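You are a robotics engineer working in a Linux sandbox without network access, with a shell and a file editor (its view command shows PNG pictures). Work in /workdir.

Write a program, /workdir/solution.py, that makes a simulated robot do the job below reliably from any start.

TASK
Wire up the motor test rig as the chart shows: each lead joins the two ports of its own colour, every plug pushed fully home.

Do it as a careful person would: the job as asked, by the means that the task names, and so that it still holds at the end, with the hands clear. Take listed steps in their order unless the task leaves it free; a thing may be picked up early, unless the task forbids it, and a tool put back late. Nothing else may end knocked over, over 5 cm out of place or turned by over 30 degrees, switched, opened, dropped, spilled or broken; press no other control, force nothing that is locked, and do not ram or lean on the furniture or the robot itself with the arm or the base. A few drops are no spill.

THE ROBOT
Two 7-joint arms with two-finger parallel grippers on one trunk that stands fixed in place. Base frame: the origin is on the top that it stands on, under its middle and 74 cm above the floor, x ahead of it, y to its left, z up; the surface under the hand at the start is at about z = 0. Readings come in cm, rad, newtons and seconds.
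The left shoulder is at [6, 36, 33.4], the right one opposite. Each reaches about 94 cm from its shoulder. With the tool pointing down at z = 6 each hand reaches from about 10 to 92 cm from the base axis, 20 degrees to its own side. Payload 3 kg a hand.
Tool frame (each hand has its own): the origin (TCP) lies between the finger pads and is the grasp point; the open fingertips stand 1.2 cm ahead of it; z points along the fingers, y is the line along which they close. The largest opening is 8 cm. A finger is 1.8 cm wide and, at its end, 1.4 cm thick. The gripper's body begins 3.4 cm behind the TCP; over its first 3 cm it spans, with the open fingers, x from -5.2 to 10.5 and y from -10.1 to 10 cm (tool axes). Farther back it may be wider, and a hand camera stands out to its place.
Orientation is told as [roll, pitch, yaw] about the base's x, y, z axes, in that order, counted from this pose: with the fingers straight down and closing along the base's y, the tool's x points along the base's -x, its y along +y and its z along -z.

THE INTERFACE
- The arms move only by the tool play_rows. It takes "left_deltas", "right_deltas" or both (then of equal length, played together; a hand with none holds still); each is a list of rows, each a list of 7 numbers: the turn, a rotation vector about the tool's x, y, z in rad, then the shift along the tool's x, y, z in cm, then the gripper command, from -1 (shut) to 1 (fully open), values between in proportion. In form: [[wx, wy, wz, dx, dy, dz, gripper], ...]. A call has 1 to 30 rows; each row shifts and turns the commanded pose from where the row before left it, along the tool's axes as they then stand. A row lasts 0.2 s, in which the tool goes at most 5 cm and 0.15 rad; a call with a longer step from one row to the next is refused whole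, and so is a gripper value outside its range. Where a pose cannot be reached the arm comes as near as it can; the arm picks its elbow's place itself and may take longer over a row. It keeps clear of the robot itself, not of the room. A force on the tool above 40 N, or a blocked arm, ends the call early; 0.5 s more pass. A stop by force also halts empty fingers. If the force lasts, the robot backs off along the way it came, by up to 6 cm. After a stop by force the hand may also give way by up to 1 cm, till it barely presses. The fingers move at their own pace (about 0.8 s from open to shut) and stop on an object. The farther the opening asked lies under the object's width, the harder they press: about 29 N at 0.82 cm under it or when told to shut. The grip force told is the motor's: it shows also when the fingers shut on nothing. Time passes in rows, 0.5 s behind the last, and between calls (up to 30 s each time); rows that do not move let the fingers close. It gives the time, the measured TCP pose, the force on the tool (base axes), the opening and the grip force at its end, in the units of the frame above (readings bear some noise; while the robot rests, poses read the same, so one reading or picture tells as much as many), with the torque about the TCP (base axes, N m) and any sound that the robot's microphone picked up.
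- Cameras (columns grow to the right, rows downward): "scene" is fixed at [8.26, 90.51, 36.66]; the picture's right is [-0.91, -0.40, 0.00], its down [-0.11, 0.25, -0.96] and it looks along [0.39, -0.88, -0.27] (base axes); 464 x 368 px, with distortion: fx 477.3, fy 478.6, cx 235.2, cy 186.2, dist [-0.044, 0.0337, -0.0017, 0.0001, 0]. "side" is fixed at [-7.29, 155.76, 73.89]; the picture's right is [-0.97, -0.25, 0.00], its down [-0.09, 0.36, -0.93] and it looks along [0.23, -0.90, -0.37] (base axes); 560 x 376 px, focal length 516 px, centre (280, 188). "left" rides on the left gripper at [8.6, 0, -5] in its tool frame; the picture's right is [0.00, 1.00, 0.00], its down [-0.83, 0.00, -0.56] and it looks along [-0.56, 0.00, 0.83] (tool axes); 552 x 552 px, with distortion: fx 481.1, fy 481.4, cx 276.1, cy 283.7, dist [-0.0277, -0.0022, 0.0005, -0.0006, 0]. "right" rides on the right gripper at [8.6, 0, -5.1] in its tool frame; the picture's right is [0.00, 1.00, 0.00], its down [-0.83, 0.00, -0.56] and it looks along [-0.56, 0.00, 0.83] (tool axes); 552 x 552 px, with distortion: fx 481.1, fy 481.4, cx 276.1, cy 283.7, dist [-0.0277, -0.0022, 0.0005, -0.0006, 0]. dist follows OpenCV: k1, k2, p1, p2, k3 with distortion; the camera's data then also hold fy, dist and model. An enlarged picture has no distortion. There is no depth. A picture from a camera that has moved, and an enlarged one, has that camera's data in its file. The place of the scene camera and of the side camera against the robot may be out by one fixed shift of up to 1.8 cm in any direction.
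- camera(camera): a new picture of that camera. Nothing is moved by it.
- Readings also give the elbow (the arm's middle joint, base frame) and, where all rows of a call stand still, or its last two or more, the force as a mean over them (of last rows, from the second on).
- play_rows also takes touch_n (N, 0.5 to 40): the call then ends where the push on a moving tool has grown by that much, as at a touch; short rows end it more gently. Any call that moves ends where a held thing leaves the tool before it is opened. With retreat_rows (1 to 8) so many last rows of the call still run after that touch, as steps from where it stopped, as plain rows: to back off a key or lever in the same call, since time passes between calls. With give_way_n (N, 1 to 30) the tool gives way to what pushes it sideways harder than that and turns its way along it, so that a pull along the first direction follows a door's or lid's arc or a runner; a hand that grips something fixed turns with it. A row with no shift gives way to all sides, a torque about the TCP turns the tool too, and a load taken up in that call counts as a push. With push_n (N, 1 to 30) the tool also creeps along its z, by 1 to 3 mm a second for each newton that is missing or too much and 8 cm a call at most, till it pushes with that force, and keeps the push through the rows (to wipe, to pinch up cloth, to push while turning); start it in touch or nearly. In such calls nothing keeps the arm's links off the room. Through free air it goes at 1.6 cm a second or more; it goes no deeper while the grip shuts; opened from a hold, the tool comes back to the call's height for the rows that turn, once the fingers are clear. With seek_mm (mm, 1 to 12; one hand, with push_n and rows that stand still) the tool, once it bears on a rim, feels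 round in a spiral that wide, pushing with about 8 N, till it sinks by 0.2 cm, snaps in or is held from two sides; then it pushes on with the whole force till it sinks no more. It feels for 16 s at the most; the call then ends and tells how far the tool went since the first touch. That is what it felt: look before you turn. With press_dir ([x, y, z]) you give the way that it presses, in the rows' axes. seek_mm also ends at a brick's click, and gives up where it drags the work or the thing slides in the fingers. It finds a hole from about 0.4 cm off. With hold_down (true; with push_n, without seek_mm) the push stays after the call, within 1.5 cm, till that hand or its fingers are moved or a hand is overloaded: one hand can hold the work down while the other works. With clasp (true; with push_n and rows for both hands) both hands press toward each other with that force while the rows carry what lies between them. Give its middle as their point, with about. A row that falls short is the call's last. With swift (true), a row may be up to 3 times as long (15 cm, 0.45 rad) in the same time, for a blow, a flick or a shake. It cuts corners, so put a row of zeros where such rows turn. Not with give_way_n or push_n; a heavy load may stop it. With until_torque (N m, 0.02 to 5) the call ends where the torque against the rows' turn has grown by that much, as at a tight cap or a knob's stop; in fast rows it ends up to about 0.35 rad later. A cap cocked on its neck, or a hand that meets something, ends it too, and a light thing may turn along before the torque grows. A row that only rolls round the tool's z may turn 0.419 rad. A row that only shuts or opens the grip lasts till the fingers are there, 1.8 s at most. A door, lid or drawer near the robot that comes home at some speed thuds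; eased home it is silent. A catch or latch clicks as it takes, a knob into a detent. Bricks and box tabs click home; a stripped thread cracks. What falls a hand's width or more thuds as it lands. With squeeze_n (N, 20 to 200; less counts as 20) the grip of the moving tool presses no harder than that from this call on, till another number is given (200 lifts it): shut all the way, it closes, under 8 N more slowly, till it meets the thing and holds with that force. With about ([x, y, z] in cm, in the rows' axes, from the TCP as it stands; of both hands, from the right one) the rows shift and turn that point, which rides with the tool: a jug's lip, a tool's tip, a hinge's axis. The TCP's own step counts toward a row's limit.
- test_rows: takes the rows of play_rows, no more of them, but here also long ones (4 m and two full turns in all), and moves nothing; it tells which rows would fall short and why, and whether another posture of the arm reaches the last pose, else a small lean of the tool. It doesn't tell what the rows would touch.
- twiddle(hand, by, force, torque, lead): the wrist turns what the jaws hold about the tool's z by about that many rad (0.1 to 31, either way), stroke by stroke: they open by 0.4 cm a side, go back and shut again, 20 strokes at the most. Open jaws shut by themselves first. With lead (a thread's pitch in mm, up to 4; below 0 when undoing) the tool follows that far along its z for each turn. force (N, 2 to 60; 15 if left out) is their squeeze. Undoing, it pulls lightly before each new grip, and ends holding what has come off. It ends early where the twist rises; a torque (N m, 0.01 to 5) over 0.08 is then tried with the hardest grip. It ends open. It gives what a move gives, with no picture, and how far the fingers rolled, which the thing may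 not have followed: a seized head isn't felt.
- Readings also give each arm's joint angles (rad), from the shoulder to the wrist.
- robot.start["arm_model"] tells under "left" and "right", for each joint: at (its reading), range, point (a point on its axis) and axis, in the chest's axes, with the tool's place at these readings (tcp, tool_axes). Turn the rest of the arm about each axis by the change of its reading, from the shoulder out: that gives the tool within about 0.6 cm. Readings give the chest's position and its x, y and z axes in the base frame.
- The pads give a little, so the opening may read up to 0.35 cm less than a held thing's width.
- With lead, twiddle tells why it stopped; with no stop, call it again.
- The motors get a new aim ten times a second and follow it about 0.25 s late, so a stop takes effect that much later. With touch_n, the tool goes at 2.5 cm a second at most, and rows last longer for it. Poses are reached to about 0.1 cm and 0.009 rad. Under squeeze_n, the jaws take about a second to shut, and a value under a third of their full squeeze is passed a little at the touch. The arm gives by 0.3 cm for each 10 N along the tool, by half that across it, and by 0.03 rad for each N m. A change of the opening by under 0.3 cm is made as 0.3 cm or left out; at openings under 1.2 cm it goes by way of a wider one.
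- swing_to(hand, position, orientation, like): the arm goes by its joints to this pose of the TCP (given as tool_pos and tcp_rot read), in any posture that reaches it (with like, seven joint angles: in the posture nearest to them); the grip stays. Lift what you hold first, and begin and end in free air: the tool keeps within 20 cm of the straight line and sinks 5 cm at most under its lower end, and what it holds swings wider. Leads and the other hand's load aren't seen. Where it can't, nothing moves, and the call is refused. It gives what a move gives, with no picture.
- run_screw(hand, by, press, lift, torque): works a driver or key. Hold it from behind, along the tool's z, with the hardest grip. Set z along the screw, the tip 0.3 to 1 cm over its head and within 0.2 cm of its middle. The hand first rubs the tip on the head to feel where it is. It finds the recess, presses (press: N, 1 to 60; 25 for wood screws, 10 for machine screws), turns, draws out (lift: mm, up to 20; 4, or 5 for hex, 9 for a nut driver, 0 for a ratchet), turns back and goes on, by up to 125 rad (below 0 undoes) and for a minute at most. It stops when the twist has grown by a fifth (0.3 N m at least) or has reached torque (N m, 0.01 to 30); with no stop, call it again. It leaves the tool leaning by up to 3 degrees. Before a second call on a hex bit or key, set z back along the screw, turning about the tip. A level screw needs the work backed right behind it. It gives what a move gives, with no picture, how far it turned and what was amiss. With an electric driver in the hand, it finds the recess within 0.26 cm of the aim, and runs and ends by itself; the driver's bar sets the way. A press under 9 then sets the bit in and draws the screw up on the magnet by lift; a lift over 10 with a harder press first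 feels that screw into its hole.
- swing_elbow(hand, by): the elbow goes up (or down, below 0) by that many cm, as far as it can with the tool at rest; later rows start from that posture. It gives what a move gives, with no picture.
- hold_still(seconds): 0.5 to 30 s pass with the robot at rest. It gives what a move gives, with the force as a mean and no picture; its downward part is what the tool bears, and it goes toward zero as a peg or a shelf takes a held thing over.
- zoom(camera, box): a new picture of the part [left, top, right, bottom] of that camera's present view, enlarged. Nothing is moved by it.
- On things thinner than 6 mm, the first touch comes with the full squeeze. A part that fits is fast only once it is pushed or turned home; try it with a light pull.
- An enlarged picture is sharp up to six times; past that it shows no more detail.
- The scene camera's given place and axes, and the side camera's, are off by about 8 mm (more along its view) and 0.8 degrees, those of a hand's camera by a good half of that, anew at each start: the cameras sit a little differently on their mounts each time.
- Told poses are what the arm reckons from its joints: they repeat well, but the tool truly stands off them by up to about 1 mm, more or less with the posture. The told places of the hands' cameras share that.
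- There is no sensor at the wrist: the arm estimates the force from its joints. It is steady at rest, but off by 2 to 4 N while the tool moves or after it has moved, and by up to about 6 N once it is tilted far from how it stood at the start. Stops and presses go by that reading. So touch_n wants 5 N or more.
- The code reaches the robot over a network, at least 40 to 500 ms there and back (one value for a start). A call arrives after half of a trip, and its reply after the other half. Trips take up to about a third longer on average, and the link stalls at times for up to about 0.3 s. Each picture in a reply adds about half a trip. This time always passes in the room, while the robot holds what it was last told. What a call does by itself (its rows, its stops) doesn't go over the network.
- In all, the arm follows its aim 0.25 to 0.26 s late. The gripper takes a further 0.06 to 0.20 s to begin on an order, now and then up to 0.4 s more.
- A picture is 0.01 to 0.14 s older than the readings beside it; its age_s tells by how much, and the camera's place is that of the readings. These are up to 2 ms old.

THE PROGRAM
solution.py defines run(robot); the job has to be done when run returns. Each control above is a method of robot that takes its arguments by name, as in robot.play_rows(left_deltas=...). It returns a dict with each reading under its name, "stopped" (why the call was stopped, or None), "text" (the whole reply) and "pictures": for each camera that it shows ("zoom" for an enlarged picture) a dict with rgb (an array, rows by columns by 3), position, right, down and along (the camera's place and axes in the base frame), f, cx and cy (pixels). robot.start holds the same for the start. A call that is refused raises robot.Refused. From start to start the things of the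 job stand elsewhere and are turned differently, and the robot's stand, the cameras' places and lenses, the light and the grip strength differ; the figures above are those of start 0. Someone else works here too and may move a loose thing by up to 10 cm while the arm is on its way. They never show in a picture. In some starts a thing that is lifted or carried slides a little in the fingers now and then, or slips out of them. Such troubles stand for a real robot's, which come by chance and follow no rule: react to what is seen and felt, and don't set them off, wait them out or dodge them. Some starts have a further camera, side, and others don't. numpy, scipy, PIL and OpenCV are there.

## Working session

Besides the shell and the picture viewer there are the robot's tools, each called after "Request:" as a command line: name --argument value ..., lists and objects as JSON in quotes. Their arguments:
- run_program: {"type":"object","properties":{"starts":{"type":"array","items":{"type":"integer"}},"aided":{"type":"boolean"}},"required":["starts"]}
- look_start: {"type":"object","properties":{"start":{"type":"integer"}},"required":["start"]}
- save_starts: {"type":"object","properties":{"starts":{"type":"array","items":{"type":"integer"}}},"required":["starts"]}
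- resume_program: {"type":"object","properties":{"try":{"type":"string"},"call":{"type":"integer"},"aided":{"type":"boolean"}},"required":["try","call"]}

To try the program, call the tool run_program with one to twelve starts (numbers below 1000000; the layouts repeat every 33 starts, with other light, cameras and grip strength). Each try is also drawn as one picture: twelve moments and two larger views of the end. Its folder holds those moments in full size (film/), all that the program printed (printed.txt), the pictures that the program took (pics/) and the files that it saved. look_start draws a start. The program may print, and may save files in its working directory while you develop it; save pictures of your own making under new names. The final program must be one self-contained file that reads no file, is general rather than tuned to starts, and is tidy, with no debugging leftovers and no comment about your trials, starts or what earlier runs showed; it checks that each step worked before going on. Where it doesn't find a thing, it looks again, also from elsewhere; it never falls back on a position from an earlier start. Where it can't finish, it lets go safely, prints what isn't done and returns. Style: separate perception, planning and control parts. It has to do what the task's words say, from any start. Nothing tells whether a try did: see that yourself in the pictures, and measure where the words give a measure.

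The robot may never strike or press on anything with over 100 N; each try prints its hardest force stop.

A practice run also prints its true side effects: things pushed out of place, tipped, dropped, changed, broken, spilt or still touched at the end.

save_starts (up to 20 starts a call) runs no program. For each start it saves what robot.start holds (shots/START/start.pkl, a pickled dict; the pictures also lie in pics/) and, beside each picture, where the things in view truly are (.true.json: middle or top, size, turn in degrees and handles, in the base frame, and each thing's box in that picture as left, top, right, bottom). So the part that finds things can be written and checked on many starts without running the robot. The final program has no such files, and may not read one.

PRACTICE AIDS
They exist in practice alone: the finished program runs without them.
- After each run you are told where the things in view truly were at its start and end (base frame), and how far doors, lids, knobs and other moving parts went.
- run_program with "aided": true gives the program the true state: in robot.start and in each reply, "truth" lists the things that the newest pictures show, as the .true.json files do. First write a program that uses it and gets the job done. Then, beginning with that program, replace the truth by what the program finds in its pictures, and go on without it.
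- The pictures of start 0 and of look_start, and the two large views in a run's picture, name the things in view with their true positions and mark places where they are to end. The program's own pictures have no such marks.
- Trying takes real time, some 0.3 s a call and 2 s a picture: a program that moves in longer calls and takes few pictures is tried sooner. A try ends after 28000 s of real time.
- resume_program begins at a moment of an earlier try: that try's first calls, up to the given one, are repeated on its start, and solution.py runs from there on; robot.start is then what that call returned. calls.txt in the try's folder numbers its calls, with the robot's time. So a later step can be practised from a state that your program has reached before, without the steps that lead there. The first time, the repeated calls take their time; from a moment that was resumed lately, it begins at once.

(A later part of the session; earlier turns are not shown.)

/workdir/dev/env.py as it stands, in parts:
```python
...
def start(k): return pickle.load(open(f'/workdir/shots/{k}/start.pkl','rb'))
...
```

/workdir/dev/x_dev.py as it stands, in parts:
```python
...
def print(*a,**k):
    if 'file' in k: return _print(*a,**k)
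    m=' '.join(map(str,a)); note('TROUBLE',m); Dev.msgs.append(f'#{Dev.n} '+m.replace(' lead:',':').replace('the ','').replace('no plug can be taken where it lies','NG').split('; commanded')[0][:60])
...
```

View /workdir/dev/a.png

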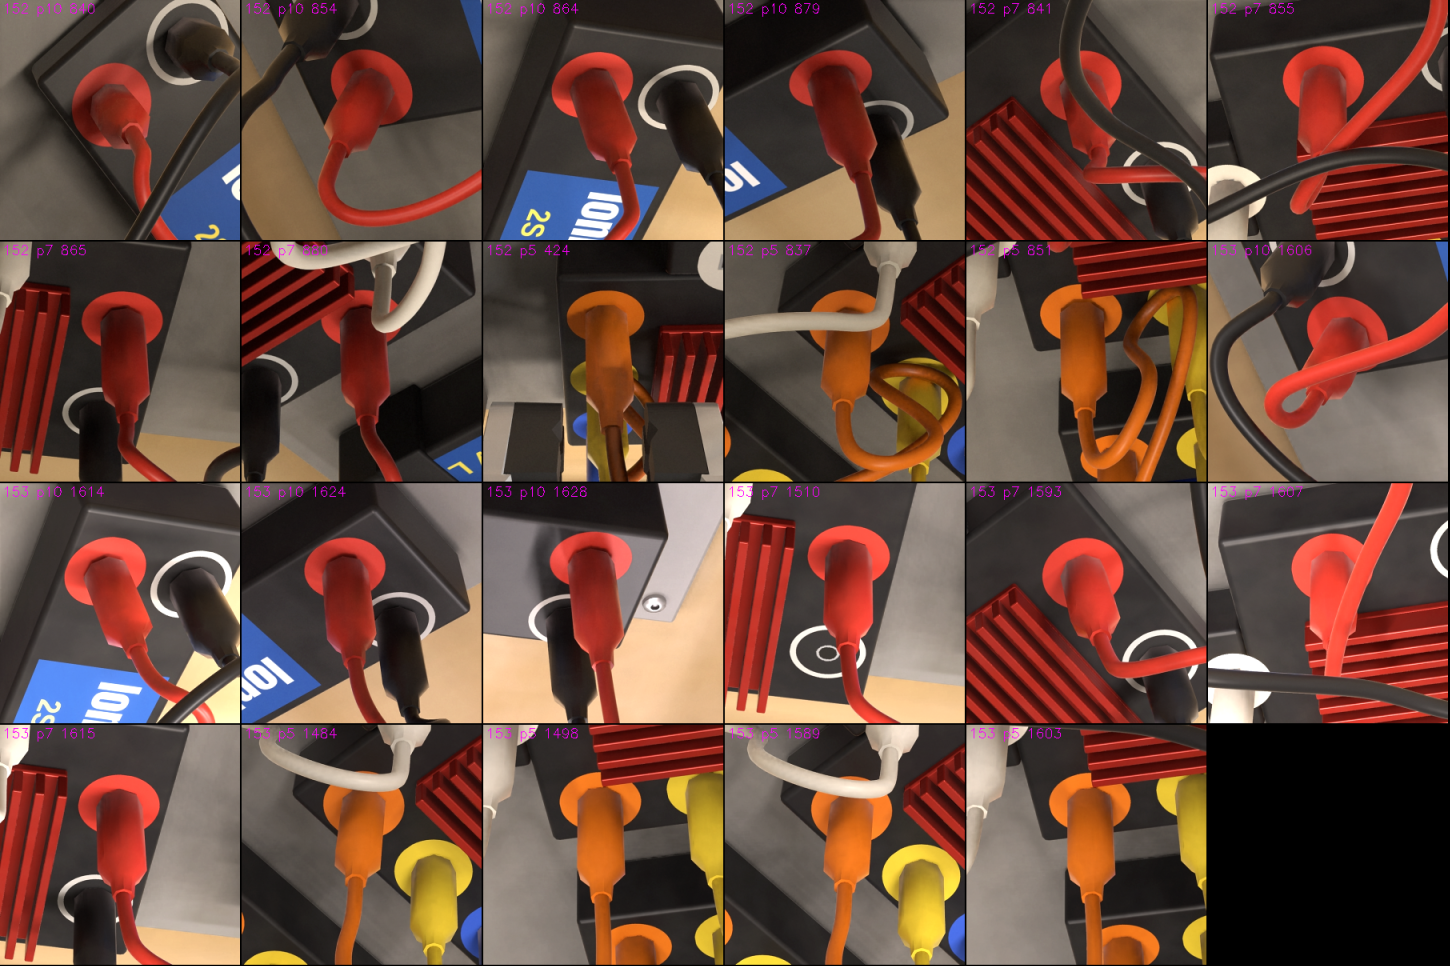

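```bash
cd /workdir; cat src/e_arm.py; sed -n 1,215p src/g_plans.py
```

```text
# =============================================================================
# Planning: the arms, the room, and ways through it
# =============================================================================

def finger_balls(opening):
    """The fingers as balls (x, y, z, radius) in the tool frame."""
    y = opening / 2
    return np.array([ball for s in (-1, 1) for ball in (
        *[(x, s * (y + d), 0.85, 0.36) for x in (-0.56, 0.56) for d in (0.35, 1.05)],
        (0, s * (y + 0.8), -0.3, 0.95), (0, s * (y + 1.3), -2.2, 1.3))])


FINGER_BALLS = len(finger_balls(0))
PALM_BALLS = np.array([*[(x, y, -4.2, 0.8) for x in (-1.25, 1.25) for y in np.linspace(-9.4, 9.4, 11)],
                       *[(0, y, -7.2, 3.1) for y in np.linspace(-7.2, 7.2, 7)],
                       *[(x, y, -9.0, 1.0) for x in (-1.6, 1.6) for y in (-9.3, 9.3)],
                       *[(-4.4, y, z, 0.85) for y in (-1.2, 1.2) for z in (-6.3, -8.5)],
                       (9.0, 0, -5.7, 1.8), (7.0, 0, -7.6, 0.8), (5.5, 0, -9.0, 0.8),
                       (0, 6.5, -13.5, 2.8), (0, 0, -13.0, 4.8), (0, 0, -18.0, 5.0), (0, 0, -23.5, 5.5)])
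LEAST_MARGINS = np.array([0.2, 0.2, 0.2, 0.07, 0.25, 0.27, 0.27])       # how near each joint may come to its stops


def hand_balls(opening):
    return np.vstack([finger_balls(opening), PALM_BALLS])


def ball_gap(centres, radii, other_centres, other_radii, fingers=True):
    """The least gap between the balls of two hands or arms, with or without that between their fingers."""
    squares = ((centres ** 2).sum(-1)[:, :, None] + (other_centres ** 2).sum(-1)[:, None]
               - 2 * centres @ other_centres.swapaxes(1, 2))
    gaps = np.sqrt(np.maximum(squares, 0)) - radii[:, None] - other_radii
    if not fingers:
        gaps[:, :FINGER_BALLS, :FINGER_BALLS] = np.inf
    return gaps.min((1, 2))


class Arm:
    """Kinematics of one arm, for many postures at once."""

    def __init__(self, start, hand):
        model = start["arm_model"][hand]
        chest = make_pose(start["chest position"], np.array(start["chest axes"]).T)
        self.side = 1 if hand == "left" else -1
        self.at = np.array(model["at"])
        self.points = apply(chest, model["point"])
        self.axes = unit(np.array(model["axis"]) @ chest[:3, :3].T)
        self.tool = chest @ make_pose(model["tcp"], Rotation.from_matrix(np.array(model["tool_axes"]).T).as_matrix())
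        self.low, self.high = np.array(model["range"]).T
        self.skew = np.array([np.cross(np.eye(3), axis) for axis in self.axes])

    def frames(self, joints):
        """The tool's poses, and a point on each joint's axis with that axis."""
        change = (joints - self.at)[..., None, None]
        turns = np.eye(3) + np.sin(change) * self.skew + (1 - np.cos(change)) * (self.skew @ self.skew)
        axes, shift = np.tile(np.eye(3), (len(joints), 1, 1)), np.zeros((len(joints), 3))
        points, lines = [], []
        for i in range(7):
            points.append(axes @ self.points[i] + shift)
            lines.append(axes @ self.axes[i])
            axes = axes @ turns[:, i]
            shift = points[-1] - axes @ self.points[i]
        poses = np.tile(np.eye(4), (len(joints), 1, 1))
        poses[:, :3, :3], poses[:, :3, 3] = axes @ self.tool[:3, :3], axes @ self.tool[:3, 3] + shift
        return poses, np.stack(points, 1), np.stack(lines, 1)

    def poses(self, joints):
        return self.frames(joints)[0]

    def margins(self, joints):
        return np.minimum(joints - self.low, self.high - joints)

    def step(self, joints, goals, ease=0.0, damping=1e-4, turning=1.0):
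        """One least-squares step toward the goals; ease moves the elbow toward a restful posture."""
        poses, points, lines = self.frames(joints)
        jacobian = np.concatenate([np.cross(lines, poses[:, None, :3, 3] - points) / 100, turning * lines], 2)
        spin = Rotation.from_matrix(goals[..., :3, :3] @ poses[:, :3, :3].transpose(0, 2, 1)).as_rotvec()
        error = np.concatenate([(goals[..., :3, 3] - poses[:, :3, 3]) / 100, turning * spin], 1)
        wish = np.maximum(0.55 - (joints - self.low), 0) - np.maximum(0.55 - (self.high - joints), 0)
        wish[:, 2] -= 0.12 * joints[:, 2]
        elbow = points[:, 3]
        outward = self.side * np.cross(lines[:, :3], elbow[:, None] - points[:, :3])[..., 1]
        wish[:, :3] += 0.003 * outward * (np.clip(self.side * elbow[:, 1:2], 20, 36) - self.side * elbow[:, 1:2])
        wish *= ease
        need = error - (wish[:, None] @ jacobian)[:, 0]
        gram = jacobian.transpose(0, 2, 1) @ jacobian + damping * np.eye(6)
        move = wish + (jacobian @ np.linalg.solve(gram, need[..., None]))[..., 0]
        return joints + move / np.maximum(1, np.abs(move).max(1, keepdims=True) / 0.6), length(error)

    def follow(self, joints, goals):
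        """The postures that the arm takes by itself on a short way to the goals."""
        for _ in range(4):
            joints, error = self.step(joints, goals)
        return joints, error < 3e-3

    def strain(self, joints):
        """How awkward postures are; infinite where they will not do."""
        margins = self.margins(joints)
        elbow = self.frames(joints)[1][:, 3]
        cost = (np.maximum(1 - margins / 0.5, 0) ** 2).sum(1) + 0.2 * joints[:, 2] ** 2
        fit = (margins > LEAST_MARGINS).all(1)
        return np.where(fit & (elbow[:, 2] > 42) & (np.abs(elbow[:, 1] * self.side - 26) < 13), cost, np.inf)

    def postures(self, goals, near=None, pull=0.15):
        """The best posture for each goal, and its cost: its strain, and pull for each rad away from near."""
        seeds = np.array([[0.5, 0.2, 0, 2.3, a, 0.8, b] for a in (-1.6, 0, 1.6) for b in (-2.8, -0.8, 1.2)])
        joints, targets = np.tile(seeds, (len(goals), 1)), np.repeat(goals, len(seeds), 0)
        for i in range(26):
            joints, error = self.step(joints, targets, ease=0.7 * (i < 22), damping=2e-3 if i < 18 else 1e-4)
            joints = np.clip(joints, self.low, self.high)
        cost = np.where(error < 2e-3, self.strain(joints), np.inf).reshape(len(goals), -1)
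        joints = joints.reshape(len(goals), -1, 7)
        if near is not None:
            cost = cost + pull * length(joints - near[..., None, :])
        return joints[np.arange(len(goals)), cost.argmin(1)], cost.min(1)

    def balls(self, joints, opening):
        """Centres and radii of balls that fill the arm, the hand first."""
        poses, points, lines = self.frames(joints)
        hand = hand_balls(opening)
        shoulder, upper, elbow, wrist = (points[:, i] for i in (0, 2, 3, 4))
        along, across = -self.side * lines[:, 4], lines[:, 5]
        links = [(wrist, 5.5), (wrist + 8 * across, 5.5), (wrist - 9 * along + 8 * across, 4.0),
                 (wrist - 17 * along + 6 * across, 4.5), (wrist - 25 * along + across, 6.0),
                 (wrist - 33 * along, 6.5), (elbow - 5 * lines[:, 3], 6.5), (elbow + 5 * lines[:, 3], 6.5),
                 (0.25 * shoulder + 0.75 * upper, 7.0)]
        centres = np.concatenate([apply(poses, hand[:, :3]), np.stack([c for c, _ in links], 1)], 1)
        return centres, np.r_[hand[:, 3], [r for _, r in links]]
CAMERA = make_pose((8.6, 0, -5), np.column_stack([(0, 1, 0), unit((-0.83, 0, -0.56)), unit((-0.56, 0, 0.83))]))
STRAIGHT_DOWN = 34 * DEG        # the tool's pitch at which its camera looks straight down
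HOVER = 5.0
ELBOW_ROOM = 35.0               # an upright tool cannot come nearer to its own shoulder
PICK_OPENING, PINCH_OPENING, TAKE_OPENING, RELEASE_OPENING = 2.0, 3.2, 4.0, 1.7
ROLLS = np.arange(-180, 180, 15) * DEG
GRIP_DEPTHS = (1.3, 0.72, 0.4)
TWIST_STEP = 7 * DEG
SLIDING = 0.5                   # how far a plug may slide in the fingers as it is pushed home
FRONT_GRIP = 0.7                # how much of a plug's body lies between the pads that pick it up

# How far out from the port and how high over its seat the hand goes to lay the free plug down.
LAYING_WAY = ((21, 18), (17, 14), (9, 8), (0, HOVER))
BEARINGS = np.array([flat(angle) for angle in np.arange(0, 360, 10) * DEG])

# An errand brings a plug to a port. Either the lead's other plug is home at the anchor, or layings has
# each hand's cost of laying it down at each bearing from the port. curls has that of each bearing for the cable.
Errand = namedtuple("Errand", "shape port anchor_port anchor layings curls")
Pick = namedtuple("Pick", "cost hand way pose hover")
Insertion = namedtuple("Insertion", "cost roll pose hover")
Meeting = namedtuple("Meeting", "cost giving roll hover curl outlet")


def cheapest(costs, count):
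    """The indices of the lowest finite costs."""
    order = np.argsort(costs)[:count]
    return order[np.isfinite(costs[order])]


def viewing_pose(target, distance, yaw, pitch):
    pose = tool_pose((0, 0, 0), yaw, pitch)
    camera = pose @ CAMERA
    return shifted(pose, target - distance * camera[:3, 2] - camera[:3, 3])


def rest_pose(side):
    return tool_pose((37, side * 37, 44), -side * 90 * DEG)


def slanted_poses(side, random, count=50000):
    """Random turns of a tool that points down and toward the other arm."""
    angles = random.uniform((0, 110 * DEG, -np.pi), (np.pi, 165 * DEG, np.pi), (count, 3)) * (-side, 1, 1)
    poses = np.tile(np.eye(4), (count, 1, 1))
    poses[:, :3, :3] = Rotation.from_euler("ZYZ", angles).as_matrix()
    return poses


def inline_hold(shape, depth):
    """A plug that points along the fingers, which reach so deep over its body."""
    return make_pose((0, 0, FINGERTIP + shape.shoulder - depth))


def hands_gap(links):
    """The gap between the hands for each pose of the taker in the giver's frame."""
    giver, taker = hand_balls(PICK_OPENING), hand_balls(TAKE_OPENING)
    return ball_gap(giver[None, :, :3], giver[:, 3], apply(links, taker[:, :3]), taker[:, 3], False)


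def hand_links(hold, grip):
    """For each roll, where the taker is in the giver's frame as a plug passes from the hold to the grip,
    and the least gap between the hands as the one comes and the other goes."""
    links = hold @ np.array([turn("z", roll) for roll in ROLLS]) @ inverse(grip)
    stages = [backed(links, back) for back in (0, 2, 4)] + [shifted(links, back * UP) for back in (1.5, 3, HOVER)]
    return links, np.min([hands_gap(stage) for stage in stages], 0)


def bearing_of(directions):
    """The index of the bearing that is nearest to each direction."""
    return (directions @ BEARINGS.T).argmax(-1)


def turning_cost(anchor):
    """The cost of each rad that an arm turns with a lead in its hand."""
    return 0.2 if anchor is None else 0.6


def laying_costs(layings, curl):
    """The cost of each bearing for the free plug if the cable tends to this side."""
    return layings + 4 * np.arccos(np.clip(BEARINGS @ unit(curl * (1, 1, 0)), -1, 1)) ** 2


class SlotSearch:
    """Where to try next for a slot that should take a blade at the mouth's pose, but may lie a little off."""

    def __init__(self, mouth):
        self.mouth = mouth
        self.offsets = grid((-0.48, -0.48), (0.49, 0.49), 0.04, 0).reshape(-1, 3)
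        self.chances = (1 + (length(self.offsets) / 0.27) ** 2) ** -3

    def best(self):
        return self.mouth @ make_pose(self.offsets[self.chances.argmax()])

    def rule_out(self, plug):
        for pose, sureness in ((plug, 0.9), (self.best(), 0.3)):
            misses = (self.offsets - (inverse(self.mouth) @ pose)[:3, 3])[:, :2] / (0.09, 0.11)
            self.chances *= 1 - sureness * np.exp(-length(misses) ** 4)


class Planner(Router):
    """Chooses grasps, meetings of the hands, and ways to the ports."""

    def __init__(self, start, room, floor):
        super().__init__(start, room)
        self.floor = floor
        self.mishaps = np.zeros((0, 3))
        self.laid = np.zeros((PORT_COUNT, len(BEARINGS)))       # the cost of laying a lead as it was laid before
        self.gripped = 0 * self.laid                            # and that of taking a plug as it was tried before
        self.slants = {hand: slanted_poses(arm.side, self.random) for hand, arm in self.arms.items()}
        self.rests = {hand: arm.postures(rest_pose(arm.side)[None])[0][0] for hand, arm in self.arms.items()}

    def note_mishap(self, place):
        self.mishaps = np.vstack([self.mishaps, place])

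    def note_laying(self, port, out):
        self.laid[port] += 3 * np.maximum(BEARINGS @ out, 0) ** 8

    def note_grip(self, port, across):
        self.gripped[port] += 5 * (BEARINGS @ across) ** 4

    @contextlib.contextmanager
    def venture(self, place):
        """Note the place if what is done there fails."""
        try:
            yield
        except Trouble:
            self.note_mishap(place)
            raise

    def dislike(self, places):
        """The cost of trying again where a step has failed."""
        gaps = length((places[..., None, :] - self.mishaps)[..., :2])
        return 3 * np.maximum(1 - gaps / 4, 0).sum(-1)

    def crampedness(self, hand, places, allowance=0):
        """By how much the places lie too near the hand's shoulder."""
        return np.maximum(ELBOW_ROOM - allowance - length((places - self.arms[hand].points[0])[..., :2]), 0)

    def approaches(self, hand, poses, opening, back=0.0, near=None, pull=0.15):
        """For each pose: the posture there, the posture drawn back from it, and their cost."""
        arm = self.arms[hand]
        joints, cost = arm.postures(poses, near, pull)
        hover, reached = arm.follow(joints, backed(poses, back))
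        room = np.minimum(self.room_clearance(hand, joints, opening, False), self.room_clearance(hand, hover, opening))
        cost = cost + arm.strain(hover) + 0.3 * np.maximum(2 - room, 0)
        return joints, hover, np.where(reached & (room > 0.3), cost, np.inf)

    def clear_of_partner(self, hand, joints, opening, partner=None):
        partner = self.rests[other(hand)] if partner is None else partner
        return self.arm_clearance(hand, joints, opening, partner[None], 8) > 2.5

    def follows(self, hand, joints, poses, margin=0.2):
        """The postures in which the arm passes through the poses, as far as it freely can."""
        arm, postures = self.arms[hand], [joints]
        least = np.minimum(np.minimum(LEAST_MARGINS, margin), arm.margins(joints) - 0.02)
        for pose in poses:
            joints, reached = arm.follow(postures[-1][None], pose)
            if not reached[0] or (arm.margins(joints) < least).any():
                break
            postures.append(joints[0])
        postures = np.array(postures)
        free = (self.room_clearance(hand, postures, 1, False) > 0.3) & self.clear_of_partner(hand, postures, 1)
        return postures[1:][np.cumprod(free[1:]) > 0]

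    def lift(self, hand, joints, pose, load, toward=np.zeros(3)):
        """Where to lift a plug to from the pose: the share of the wanted way that the arm can go,
        the tool's pose there, and its posture."""
        end = apply(pose @ load.hold, (0, 0, -load.shape.end))
        if load.anchor is None:
            way = toward + max(Load.HANG + 0.5 - end[2], 0) * UP
        else:
            way = 3 * unit(load.anchor - end) * (1, 1, 0) + max(9 - end[2], 0) * UP
        first = shifted(pose, min(way[2], 3) * UP)
        best = (0, first, joints)
        for aside in [np.zeros(3)] + [r * length(way) * flat(a * DEG) for r in (0.2, 0.4) for a in range(0, 360, 45)]:
            poses = [first, *straight(first, shifted(pose, way + aside), 2.5)]
            postures = self.follows(hand, joints, poses)
            share = len(postures) / len(poses) - 0.01 * length(aside)
            if share > best[0]:
                best = (share, poses[len(postures) - 1], postures[-1])
            if len(postures) == len(poses):
                break
        return best

    def withdrawals(self, hand, joints, pose, outlet):
        """Ways for fingers that have just left a plug to get clear of all cables: each an opening,
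        a step aside, and the poses of a rise till a cable that hung on them would be taut.

        A cable may lie on the top of a pad, so on the first they open wide and step back from the outlet."""
        first = [(opening, -outlet * aside, 0) for opening in (5.5, 3.5, RELEASE_OPENING) for aside in (3, 1.5, 0)]
        others = [(RELEASE_OPENING, 0, 0), (3.5, 3 if outlet > 0 else -3, 0), (3.5, 0, 3), (3.5, 0, -3), (3.5, 3, 0)]
        for options in [first] + [[option] for option in others]:
            for opening, *aside in options:
                corner = pose @ make_pose((*aside, 0))
                step = straight(pose, corner, 1.1)
                rise = self.longest_rise(hand, joints, step)
                free = len(rise) > 10 and self.finger_clearance(np.vstack([step, rise]), opening).min() > 0.1
                if free or (opening, *aside) == first[-1]:
                    yield opening, step, rise
                    break

    def longest_rise(self, hand, joints, step):
        """Poses that draw the fingers back after the step; where the wrist needs that, the tool turns as it goes."""
        rises = []
        for twist in np.array((0, 30, -30, 60, -60)) * DEG:
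            poses = straight(step[-1], backed(step[-1], 16) @ turn("z", twist), 0.55)
            rises.append(poses[:max(len(self.follows(hand, joints, [*step, *poses], 0.1)) - len(step), 4)])
            if len(rises[-1]) == len(poses):
                break
        return max(rises, key=len)

    def retreat(self, hand, state):
        """The tool's pose a few cm back or up from where it is, where the arm has the most room."""
        (joints, opening), partner = state[hand], state[other(hand)]
        arm = self.arms[hand]
        pose = arm.poses(joints[None])[0]
```

```bash
cd /workdir; head -3 runs/093_start160/calls.txt; awk '$2>2080 && $2<2480 {printf "%s:%d%s ", $1,$2,substr($4,1,2)}' runs/093_start160/calls.txt | fold -w 200; echo; cat src/f_room.py; sed -n 215,232p src/g_plans.py
```

```text
1 1.4 s play_rows
2 2.2 s play_rows
3 4.6 s swing_to
1327:2080pl 1328:2082pl 1329:2083pl 1330:2086pl 1331:2087pl 1332:2088pl 1333:2090pl 1334:2092pl 1335:2094pl 1336:2095pl 1337:2098pl 1338:2100pl 1339:2102pl 1340:2103pl 1341:2105pl 1342:2105zo 1343:210
6pl 1344:2107pl 1345:2109pl 1346:2116pl 1347:2116pl 1348:2119sw 1349:2120sw 1350:2123sw 1351:2124sw 1352:2124zo 1353:2125zo 1354:2125zo 1355:2125zo 1356:2125zo 1357:2126zo 1358:2126zo 1359:2126zo 1360
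:2126zo 1361:2127zo 1362:2127zo 1363:2127zo 1364:2130sw 1365:2131sw 1366:2131zo 1367:2131zo 1368:2131zo 1369:2134sw 1370:2136sw 1371:2136zo 1372:2138sw 1373:2141sw 1374:2143sw 1375:2145sw 1376:2145ca 
1377:2146zo 1378:2149sw 1379:2151sw 1380:2153sw 1381:2154sw 1382:2155zo 1383:2160sw 1384:2161sw 1385:2162pl 1386:2164sw 1387:2166sw 1388:2166zo 1389:2167pl 1390:2169pl 1391:2170pl 1392:2172pl 1393:217
5sw 1394:2177sw 1395:2178sw 1396:2180pl 1397:2182sw 1398:2184sw 1399:2184zo 1400:2185pl 1401:2187pl 1402:2188pl 1403:2189pl 1404:2192pl 1405:2206pl 1406:2219sw 1407:2220sw 1408:2220sw 1409:2221sw 1410
:2224pl 1411:2228pl 1412:2231pl 1413:2232pl 1414:2236pl 1415:2239pl 1416:2243pl 1417:2244pl 1418:2247pl 1419:2251pl 1420:2254pl 1421:2255pl 1422:2257pl 1423:2260pl 1424:2261pl 1425:2262pl 1426:2264pl 
1427:2265pl 1428:2266pl 1429:2268sw 1430:2269pl 1431:2274pl 1432:2278pl 1433:2283pl 1434:2286sw 1435:2292pl 1436:2299pl 1437:2306pl 1438:2309pl 1439:2310pl 1440:2311pl 1441:2313pl 1442:2314pl 1443:232
0pl 1444:2327pl 1445:2328pl 1446:2329pl 1447:2330pl 1448:2332pl 1449:2339pl 1450:2340pl 1451:2342sw 1452:2345sw 1453:2347sw 1454:2348pl 1455:2350sw 1456:2352sw 1457:2352zo 1458:2352zo 1459:2352zo 1460
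:2352zo 1461:2353zo 1462:2353zo 1463:2353zo 1464:2354zo 1465:2354zo 1466:2354zo 1467:2354zo 1468:2354zo 1469:2357sw 1470:2358sw 1471:2358zo 1472:2358zo 1473:2359zo 1474:2359zo 1475:2361sw 1476:2363sw 
1477:2363zo 1478:2366sw 1479:2368sw 1480:2369pl 1481:2372sw 1482:2373sw 1483:2373zo 1484:2376sw 1485:2378sw 1486:2380sw 1487:2382sw 1488:2382ca 1489:2383zo 1490:2385sw 1491:2385zo 1492:2391sw 1493:239
2pl 1494:2394sw 1495:2396sw 1496:2396zo 1497:2397pl 1498:2399pl 1499:2400pl 1500:2402pl 1501:2405sw 1502:2406sw 1503:2407sw 1504:2409sw 1505:2410pl 1506:2415sw 1507:2417sw 1508:2419sw 1509:2419sw 1510
:2420sw 1511:2421sw 1512:2422sw 1513:2422zo 1514:2424pl 1515:2426pl 1516:2427pl 1517:2428pl 1518:2430pl 1519:2433sw 1520:2434sw 1521:2434zo 1522:2437sw 1523:2440sw 1524:2441pl 1525:2441zo 1526:2442pl 
1527:2442zo 1528:2443pl 1529:2443zo 1530:2445pl 1531:2446sw 1532:2447pl 1533:2447zo 1534:2449pl 1535:2451pl 1536:2452pl 1537:2455pl 1538:2456pl 1539:2458pl 1540:2459pl 1541:2462pl 1542:2463pl 1543:246
4pl 1544:2466pl 1545:2468pl 1546:2470pl 1547:2471pl 1548:2473pl 1549:2475pl 1550:2477pl 1551:2479pl 
class Room:
    """What stands around the hands. Distances have each thing's safety margin taken off."""

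    def __init__(self):
        self.rig = None
        self.chart = None
        self.seated = {}        # the ports that hold a plug: the direction in which its cable leaves
        self.pairs = []         # the pairs of ports that a lead is to join

    def chart_distance(self, points):
        """Till the chart is found, the whole far side of the bench counts as taken."""
        if self.chart is None:
            x, side, z = points[..., 0] - 45, -np.inf, points[..., 2]
        else:
            x, y, z = np.moveaxis(apply(inverse(self.chart), points), -1, 0)
            side = np.abs(y) - CHART_WIDTH / 2
        face = z * np.sin(CHART_LEAN) - x * np.cos(CHART_LEAN)
        outside = np.stack(np.broadcast_arrays(face, side, z - CHART_HEIGHT), -1)
        return length(np.maximum(outside, 0)) + np.minimum(outside.max(-1), 0) - 1.0

    def rig_distance(self, points):
        if self.rig is None:
            return points[..., 2] - 6
        local = apply(inverse(self.rig), points)
        distances = [box_distance(local, *box) for box in [RIG_PLATE] + RIG_PARTS]
        distances += [box_distance(local, port, port + 3.0 * UP) - 0.6 for port in PORT_PLACES[list(self.seated)]]
        return np.min(distances, 0)

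    def port(self, index):
        return apply(self.rig, PORT_PLACES[index])

    def loop_distance(self, points):
        """The distance from where the plugged leads may stand; they yield, but are best kept away from."""
        distances = [np.full(points.shape[:-1], 99.0)]
        for ports in (ports for ports in self.pairs if set(ports) <= set(self.seated)):
            corners = np.array([self.port(port) + far * self.seated[port] for port in ports for far in (0, 6)])
            distances.append(box_distance(points, corners.min(0), corners.max(0) + 5 * UP) - 2)
        return np.min(distances, 0)

    @staticmethod
    def fixed_distance(points):
        """The table, the robot's stand and the bounds of the work space."""
        x, y, z = np.moveaxis(points, -1, 0)
        mirrored = np.stack([x, np.abs(y), z], -1)
        return np.min([z, y + 53, 74 - x,
                       box_distance(points, (-20, -2, 0), (2, 2, 12)) - 3.8,
                       box_distance(points, (-30, 0, 0), (-3, 0, 100)) - 5.5,
                       box_distance(mirrored, (-5, 36, 0), (6, 36, 8)) - 10.5,
                       box_distance(mirrored, (6, 36, 0), (6, 36, 30)) - 10.1,
                       length(mirrored - (6, 36, 33)) - 14.0,
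                       box_distance(points, (14, 41, 0), (80, 80, 3.5)),
                       box_distance(points, (14, 52, 0), (80, 80, 14)),
                       box_distance(points, (47, 41, 0), (80, 80, 27))], 0)

    def distance(self, points):
        return np.min([self.fixed_distance(points), self.chart_distance(points), self.rig_distance(points)], 0)

    def floor_height(self, points):
        """The height of the table or of the rig's plate under the points."""
        return RIG_PLATE[1][2] * (box_distance(apply(inverse(self.rig), points) * (1, 1, 0), *RIG_PLATE) < 0.02)

    def in_sight(self, points, eye):
        """Whether nothing stands on the points or between them and the eye."""
        rays = unit(eye - points)
        return np.min([self.distance(points + d * rays) for d in np.arange(0, 5, 0.7)], 0) > -0.1


class Load:
    """A plug in a hand. Its lead either hangs free or ends in a port, the anchor."""

    HANG = 25.0
    TETHER = CABLE_LENGTH - 4.5

    def __init__(self, shape, hold, anchor=None, curl=np.zeros(3), outlet=0):
        self.shape, self.hold, self.anchor = shape, hold, anchor
        self.curl = curl        # the side to which the cable tends, in the tool's axes
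        self.outlet = outlet    # the sign of the tool's x where the cable comes out from between the fingers

    def leeway(self, room, poses):
        """How far the hand may still go before the plug strikes, the cable pulls, or its free end catches."""
        tip, end = np.moveaxis(self.shape.points(poses @ self.hold, 0, self.shape.end), 1, 0)
        rows = [room.distance(tip) - 2, room.loop_distance(tip)]
        if self.anchor is not None:
            return rows + [self.TETHER - length(end - self.anchor - 3.3 * UP)]
        foot = end - 21 * UP
        return rows + [end[:, 2] - self.HANG,
                       np.min([room.rig_distance(foot), room.loop_distance(foot), room.chart_distance(foot)], 0) - 3]


class Router:
    """Checks postures against the room and the other arm, and finds ways between them."""

    ROOMY = 1.5

    def __init__(self, start, room):
        self.arms = {hand: Arm(start, hand) for hand in HANDS}
        self.room = room
        self.random = np.random.default_rng(0)

    def room_clearance(self, hand, joints, opening, fingers=True):
        centres, radii = self.arms[hand].balls(joints, opening)
        return (self.room.distance(centres) - radii)[:, 0 if fingers else FINGER_BALLS:-1].min(1)

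    @staticmethod
    def hand_clearance(distance, poses, opening):
        balls = hand_balls(opening)
        return (distance(apply(poses, balls[:, :3])) - balls[:, 3]).min(-1)

    def arm_clearance(self, hand, joints, opening, partner_joints, partner_opening, fingers=True):
        return ball_gap(*self.arms[hand].balls(joints, opening),
                        *self.arms[other(hand)].balls(partner_joints, partner_opening), fingers)

    def route(self, hand, state, goal, load=None):
        """Postures on a free way from the arm's state to the goal posture, or None.

        state gives each hand's (joints, opening)."""
        arm = self.arms[hand]
        (start, opening), (partner, partner_opening) = state[hand], state[other(hand)]

        def measures(joints):
            poses, points, _ = arm.frames(joints)
            return np.array([self.room_clearance(hand, joints, opening) - self.ROOMY,
                             self.arm_clearance(hand, joints, opening, partner[None], partner_opening) - 2.5,
                             10 * (arm.margins(joints).min(1) - 0.12),
                             points[:, 3, 1] * arm.side - 12,
                             self.hand_clearance(self.room.loop_distance, poses, opening),
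                             *(load.leeway(self.room, poses) if load else ())])

        floor = np.minimum(measures(np.array([start, goal])).min(1) - 0.15, 0)

        def faults(joints, spare=0.0):
            return length(np.maximum(floor[:, None] + spare - measures(joints), 0).T)

        ways = [joint_line(start, goal)]
        while faults(ways[-1][::4]).any() or faults(ways[-1]).any():
            if len(ways) == 40:
                ways.sort(key=lambda way: faults(way[::3]).sum())
                eased = (way for trial in ways[:4] if (way := self.eased(trial, faults)) is not None)
                return next((self.corners(arm, way, faults) for way in eased), None)
            ways.append(self.trial_way(arm, start, goal, min(len(ways) / 20, 1.0)))
        return self.corners(arm, ways[-1], faults)

    @staticmethod
    def eased(way, faults):
        """The way bent, step by step, till it has no faults; or None."""
        share = np.linspace(0, 1, len(way))
        spare = np.tile(1.2 * np.sqrt(share * (1 - share)), 8)
        for round_ in range(30):
            probes = way + 0.01 * np.eye(8, 7, -1)[:, None]
            levels = faults(probes.reshape(-1, 7), spare).reshape(8, -1)
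            slopes = (levels[1:] - levels[0]).T / 0.01
            moves = -slopes * (levels[0] / ((slopes ** 2).sum(1) + 9))[:, None]
            blend = np.exp(-((share[:, None] - share) / (0.1 + 0.1 * (round_ % 2))) ** 2) * (levels[0] + 0.01)
            moves = blend @ moves / blend.sum(1, keepdims=True) * np.minimum(8 * share * (1 - share), 1)[:, None]
            way = way + moves / max(1, np.abs(moves).max() / 0.15)
            way[1:-1] = (way[:-2] + 6 * way[1:-1] + way[2:]) / 8
            run = np.r_[0, np.cumsum(length(np.diff(way, axis=0)))]
            way = np.column_stack([np.interp(share * run[-1], run, joint) for joint in way.T])
            if not faults(way).any():
                return way
        return None

    def trial_way(self, arm, start, goal, spread):
        """A way on which the tool keeps to a straight line but for a random bulge."""
        joints = joint_line(start, goal)
        share = np.linspace(0, 1, len(joints))[:, None]
        bulge = np.sin(np.pi * share) ** self.random.uniform(0.6, 1)
        ends = arm.poses(np.array([start, goal]))[:, :3, 3]
        detour = self.random.normal((-3, 3 * arm.side, 5), 7) * spread * self.random.uniform()
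        places = ends[0] + share * (ends[1] - ends[0]) + bulge * detour
        inner = (joints + bulge * self.random.normal(0, 0.5 * spread, 7))[1:-1]
        for _ in range(4):
            goals = arm.poses(inner)
            goals[:, :3, 3] = places[1:-1]
            inner = arm.step(inner, goals, turning=0.15)[0]
        return np.vstack([start, inner, goal])

    @staticmethod
    def corners(arm, way, faults):
        """As few postures of the way as keep each swing between them short and free."""
        corners, at = [], 0
        while at < len(way) - 1:
            to = len(way) - 1
            while to > at + 1:
                if np.abs(way[to] - way[at]).max() < 1.3:
                    line = joint_line(way[at], way[to])
                    heights = arm.poses(line)[:, 2, 3]
                    if heights.min() > min(heights[0], heights[-1]) - 3 and not faults(line).any():
                        break
                to = at + max(1, (to - at) * 4 // 5)
            corners.append(way[to])
            at = to
        return corners


def joint_line(start, goal):
    return np.linspace(start, goal, int(np.clip(np.abs(goal - start).max() / 0.04, 12, 70)))
        pose = arm.poses(joints[None])[0]
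        poses = np.array([shifted(backed(pose, back), up * UP) for back, up in ((4, 0), (3, 3), (0, 4), (0, 0))])
        postures, reached = arm.follow(np.tile(joints, (len(poses), 1)), poses)
        room = np.minimum(self.room_clearance(hand, postures, opening),
                          self.arm_clearance(hand, postures, opening, partner[0][None], partner[1]))
        room[-1] = min(room[-1], 0.5)
        return poses[np.argmax(np.where(reached & (arm.margins(postures).min(1) > 0.05), room, -np.inf))]

    def headroom(self, pose, load):
        """How far the hand and its plug can go straight down."""
        drops = np.arange(0, pose[2, 3], 0.5)
        room = self.load_clearance(np.array([shifted(pose, -drop * UP) for drop in drops]), load, 6)
        return drops[max(np.cumprod(room > 0.5).sum() - 1, 0)]

    def load_clearance(self, poses, load, opening=1.1):
        return np.minimum(self.hand_clearance(self.room.distance, poses, opening),
                          self.room.distance((poses @ load.hold)[:, :3, 3]))
```

View /workdir/runs/093_start160/film/10_2306s.png

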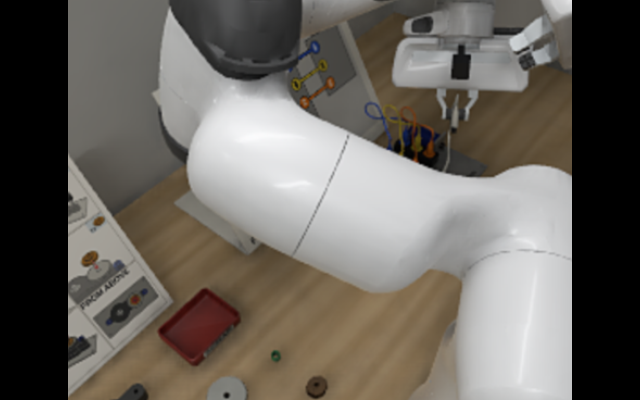

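```bash
cd /workdir; cat > dev/probe.py <<'E'
import pickle
def run(robot):
    s = {k: v for k, v in robot.start.items() if k != "pictures"}
    pickle.dump(s, open("state.pkl", "wb"))
    print(s["text"][:1500])
    robot.camera(camera="scene")
E
cp dev/probe.py solution.py
```

```text
(no output)
```

Request:
resume_program --try "093_start160" --call 1404

```text
start 160: the program ran to its end; ended at 2192 s after 1 calls; force stops 0; side effects: white lead a is still touched; picture: runs/094_start160/film.png
truly, at the start (base frame, cm): red lead middle [40.9, 32.2, 0.3]; red plug middle [39.1, 24.5, 0.6], turned -175.0 degrees; red plug middle [43.5, 24.7, 0.6], turned -175.0 degrees; black lead middle [33.2, 32.0, 0.3]; black plug middle [31.2, 24.2, 0.6], turned -177.0 degrees; black plug middle [35.6, 24.4, 0.6], turned -176.0 degrees; blue lead middle [41.8, -22.9, 0.3]; blue plug middle [42.7, -14.9, 0.6], turned 160.0 degrees; blue plug middle [46.7, -16.6, 0.6], turned 159.0 degrees; yellow lead middle [33.3, -28.2, 0.3]; yellow plug middle [33.5, -20.3, 0.6], turned 164.0 degrees; yellow plug middle [37.7, -21.6, 0.6], turned 164.0 degrees; orange lead middle [20.0, -16.6, 0.3]; orange plug middle [16.9, -9.2, 0.6], turned -172.0 degrees; orange plug middle [21.3, -8.7, 0.6], turned -172.0 degrees; white lead middle [21.7, 34.1, 0.3]
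truly, at the end (base frame, cm): red lead middle [33.0, 9.3, 8.5]; red plug middle [36.2, 6.9, 3.7], turned -70.0 degrees; red plug middle [29.2, 13.1, 4.0], turned -67.0 degrees; black lead middle [33.4, 10.9, 9.3]; black plug middle [39.8, 6.9, 3.7], turned 13.0 degrees; black plug middle [29.2, 15.5, 4.0], turned 150.0 degrees; blue lead middle [43.7, -2.4, 8.7]; blue plug middle [40.5, 0.3, 3.7], turned 172.0 degrees; blue plug middle [40.5, -5.6, 3.7], turned 107.0 degrees; yellow lead middle [40.5, -2.8, 9.0]; yellow plug middle [37.7, 0.3, 3.7], turned -151.0 degrees; orange lead middle [37.7, -3.7, 8.8]; orange plug middle [34.9, 0.3, 3.7], turned -109.0 degrees; orange plug middle [34.9, -5.6, 3.7], turned 63.0 degrees; white lead middle [23.5, 5.5, 6.7]; white plug middle [15.9, 2.7, 9.8], turned -104.0 degrees
t: 2192.1
left_tool_pos: [16.95, 2.92, 10.36]
left_tcp_rot: [-0.192, 0.974, -0.056]
left_ft_force: [1.7, 1.9, 2.1]
left_moment: [0.21, -0.03, 0.1]
left_grip_width: 1.06
left_grasp_force: 33.0
left_joint angles: [0.695, 0.244, 0.188, 2.562, 0.874, 1.145, 0.22]
left_elbow: [16.89, 24.9, 62.1]
right_tool_pos: [12.46, -0.6, 13.58]
right_tcp_rot: [-0.471, 0.553, -2.967]
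right_ft_force: [1.5, 0.2, -0.3]
right_moment: [-0.1, 0.08, 0.05]
right_grip_width: 3.0
right_grasp_force: 0.0
right_joint angles: [1.117, -0.14, 0.264, 2.845, -2.292, 0.333, 0.171]
right_elbow: [5.58, -31.92, 65.81]
right joints allow a turn about the tool's z of: [1.92, -2.269]
chest position: [-0.01, -0.01, 33.4]
chest axes: [[1.0, 0.0, 0.0], [0.0, 1.0, 0.0], [0.0, 0.0, 1.0]]
```

```bash
cd /workdir; ls -t runs | head -3
```

```text
094_start160
093_start160
093_start153
```

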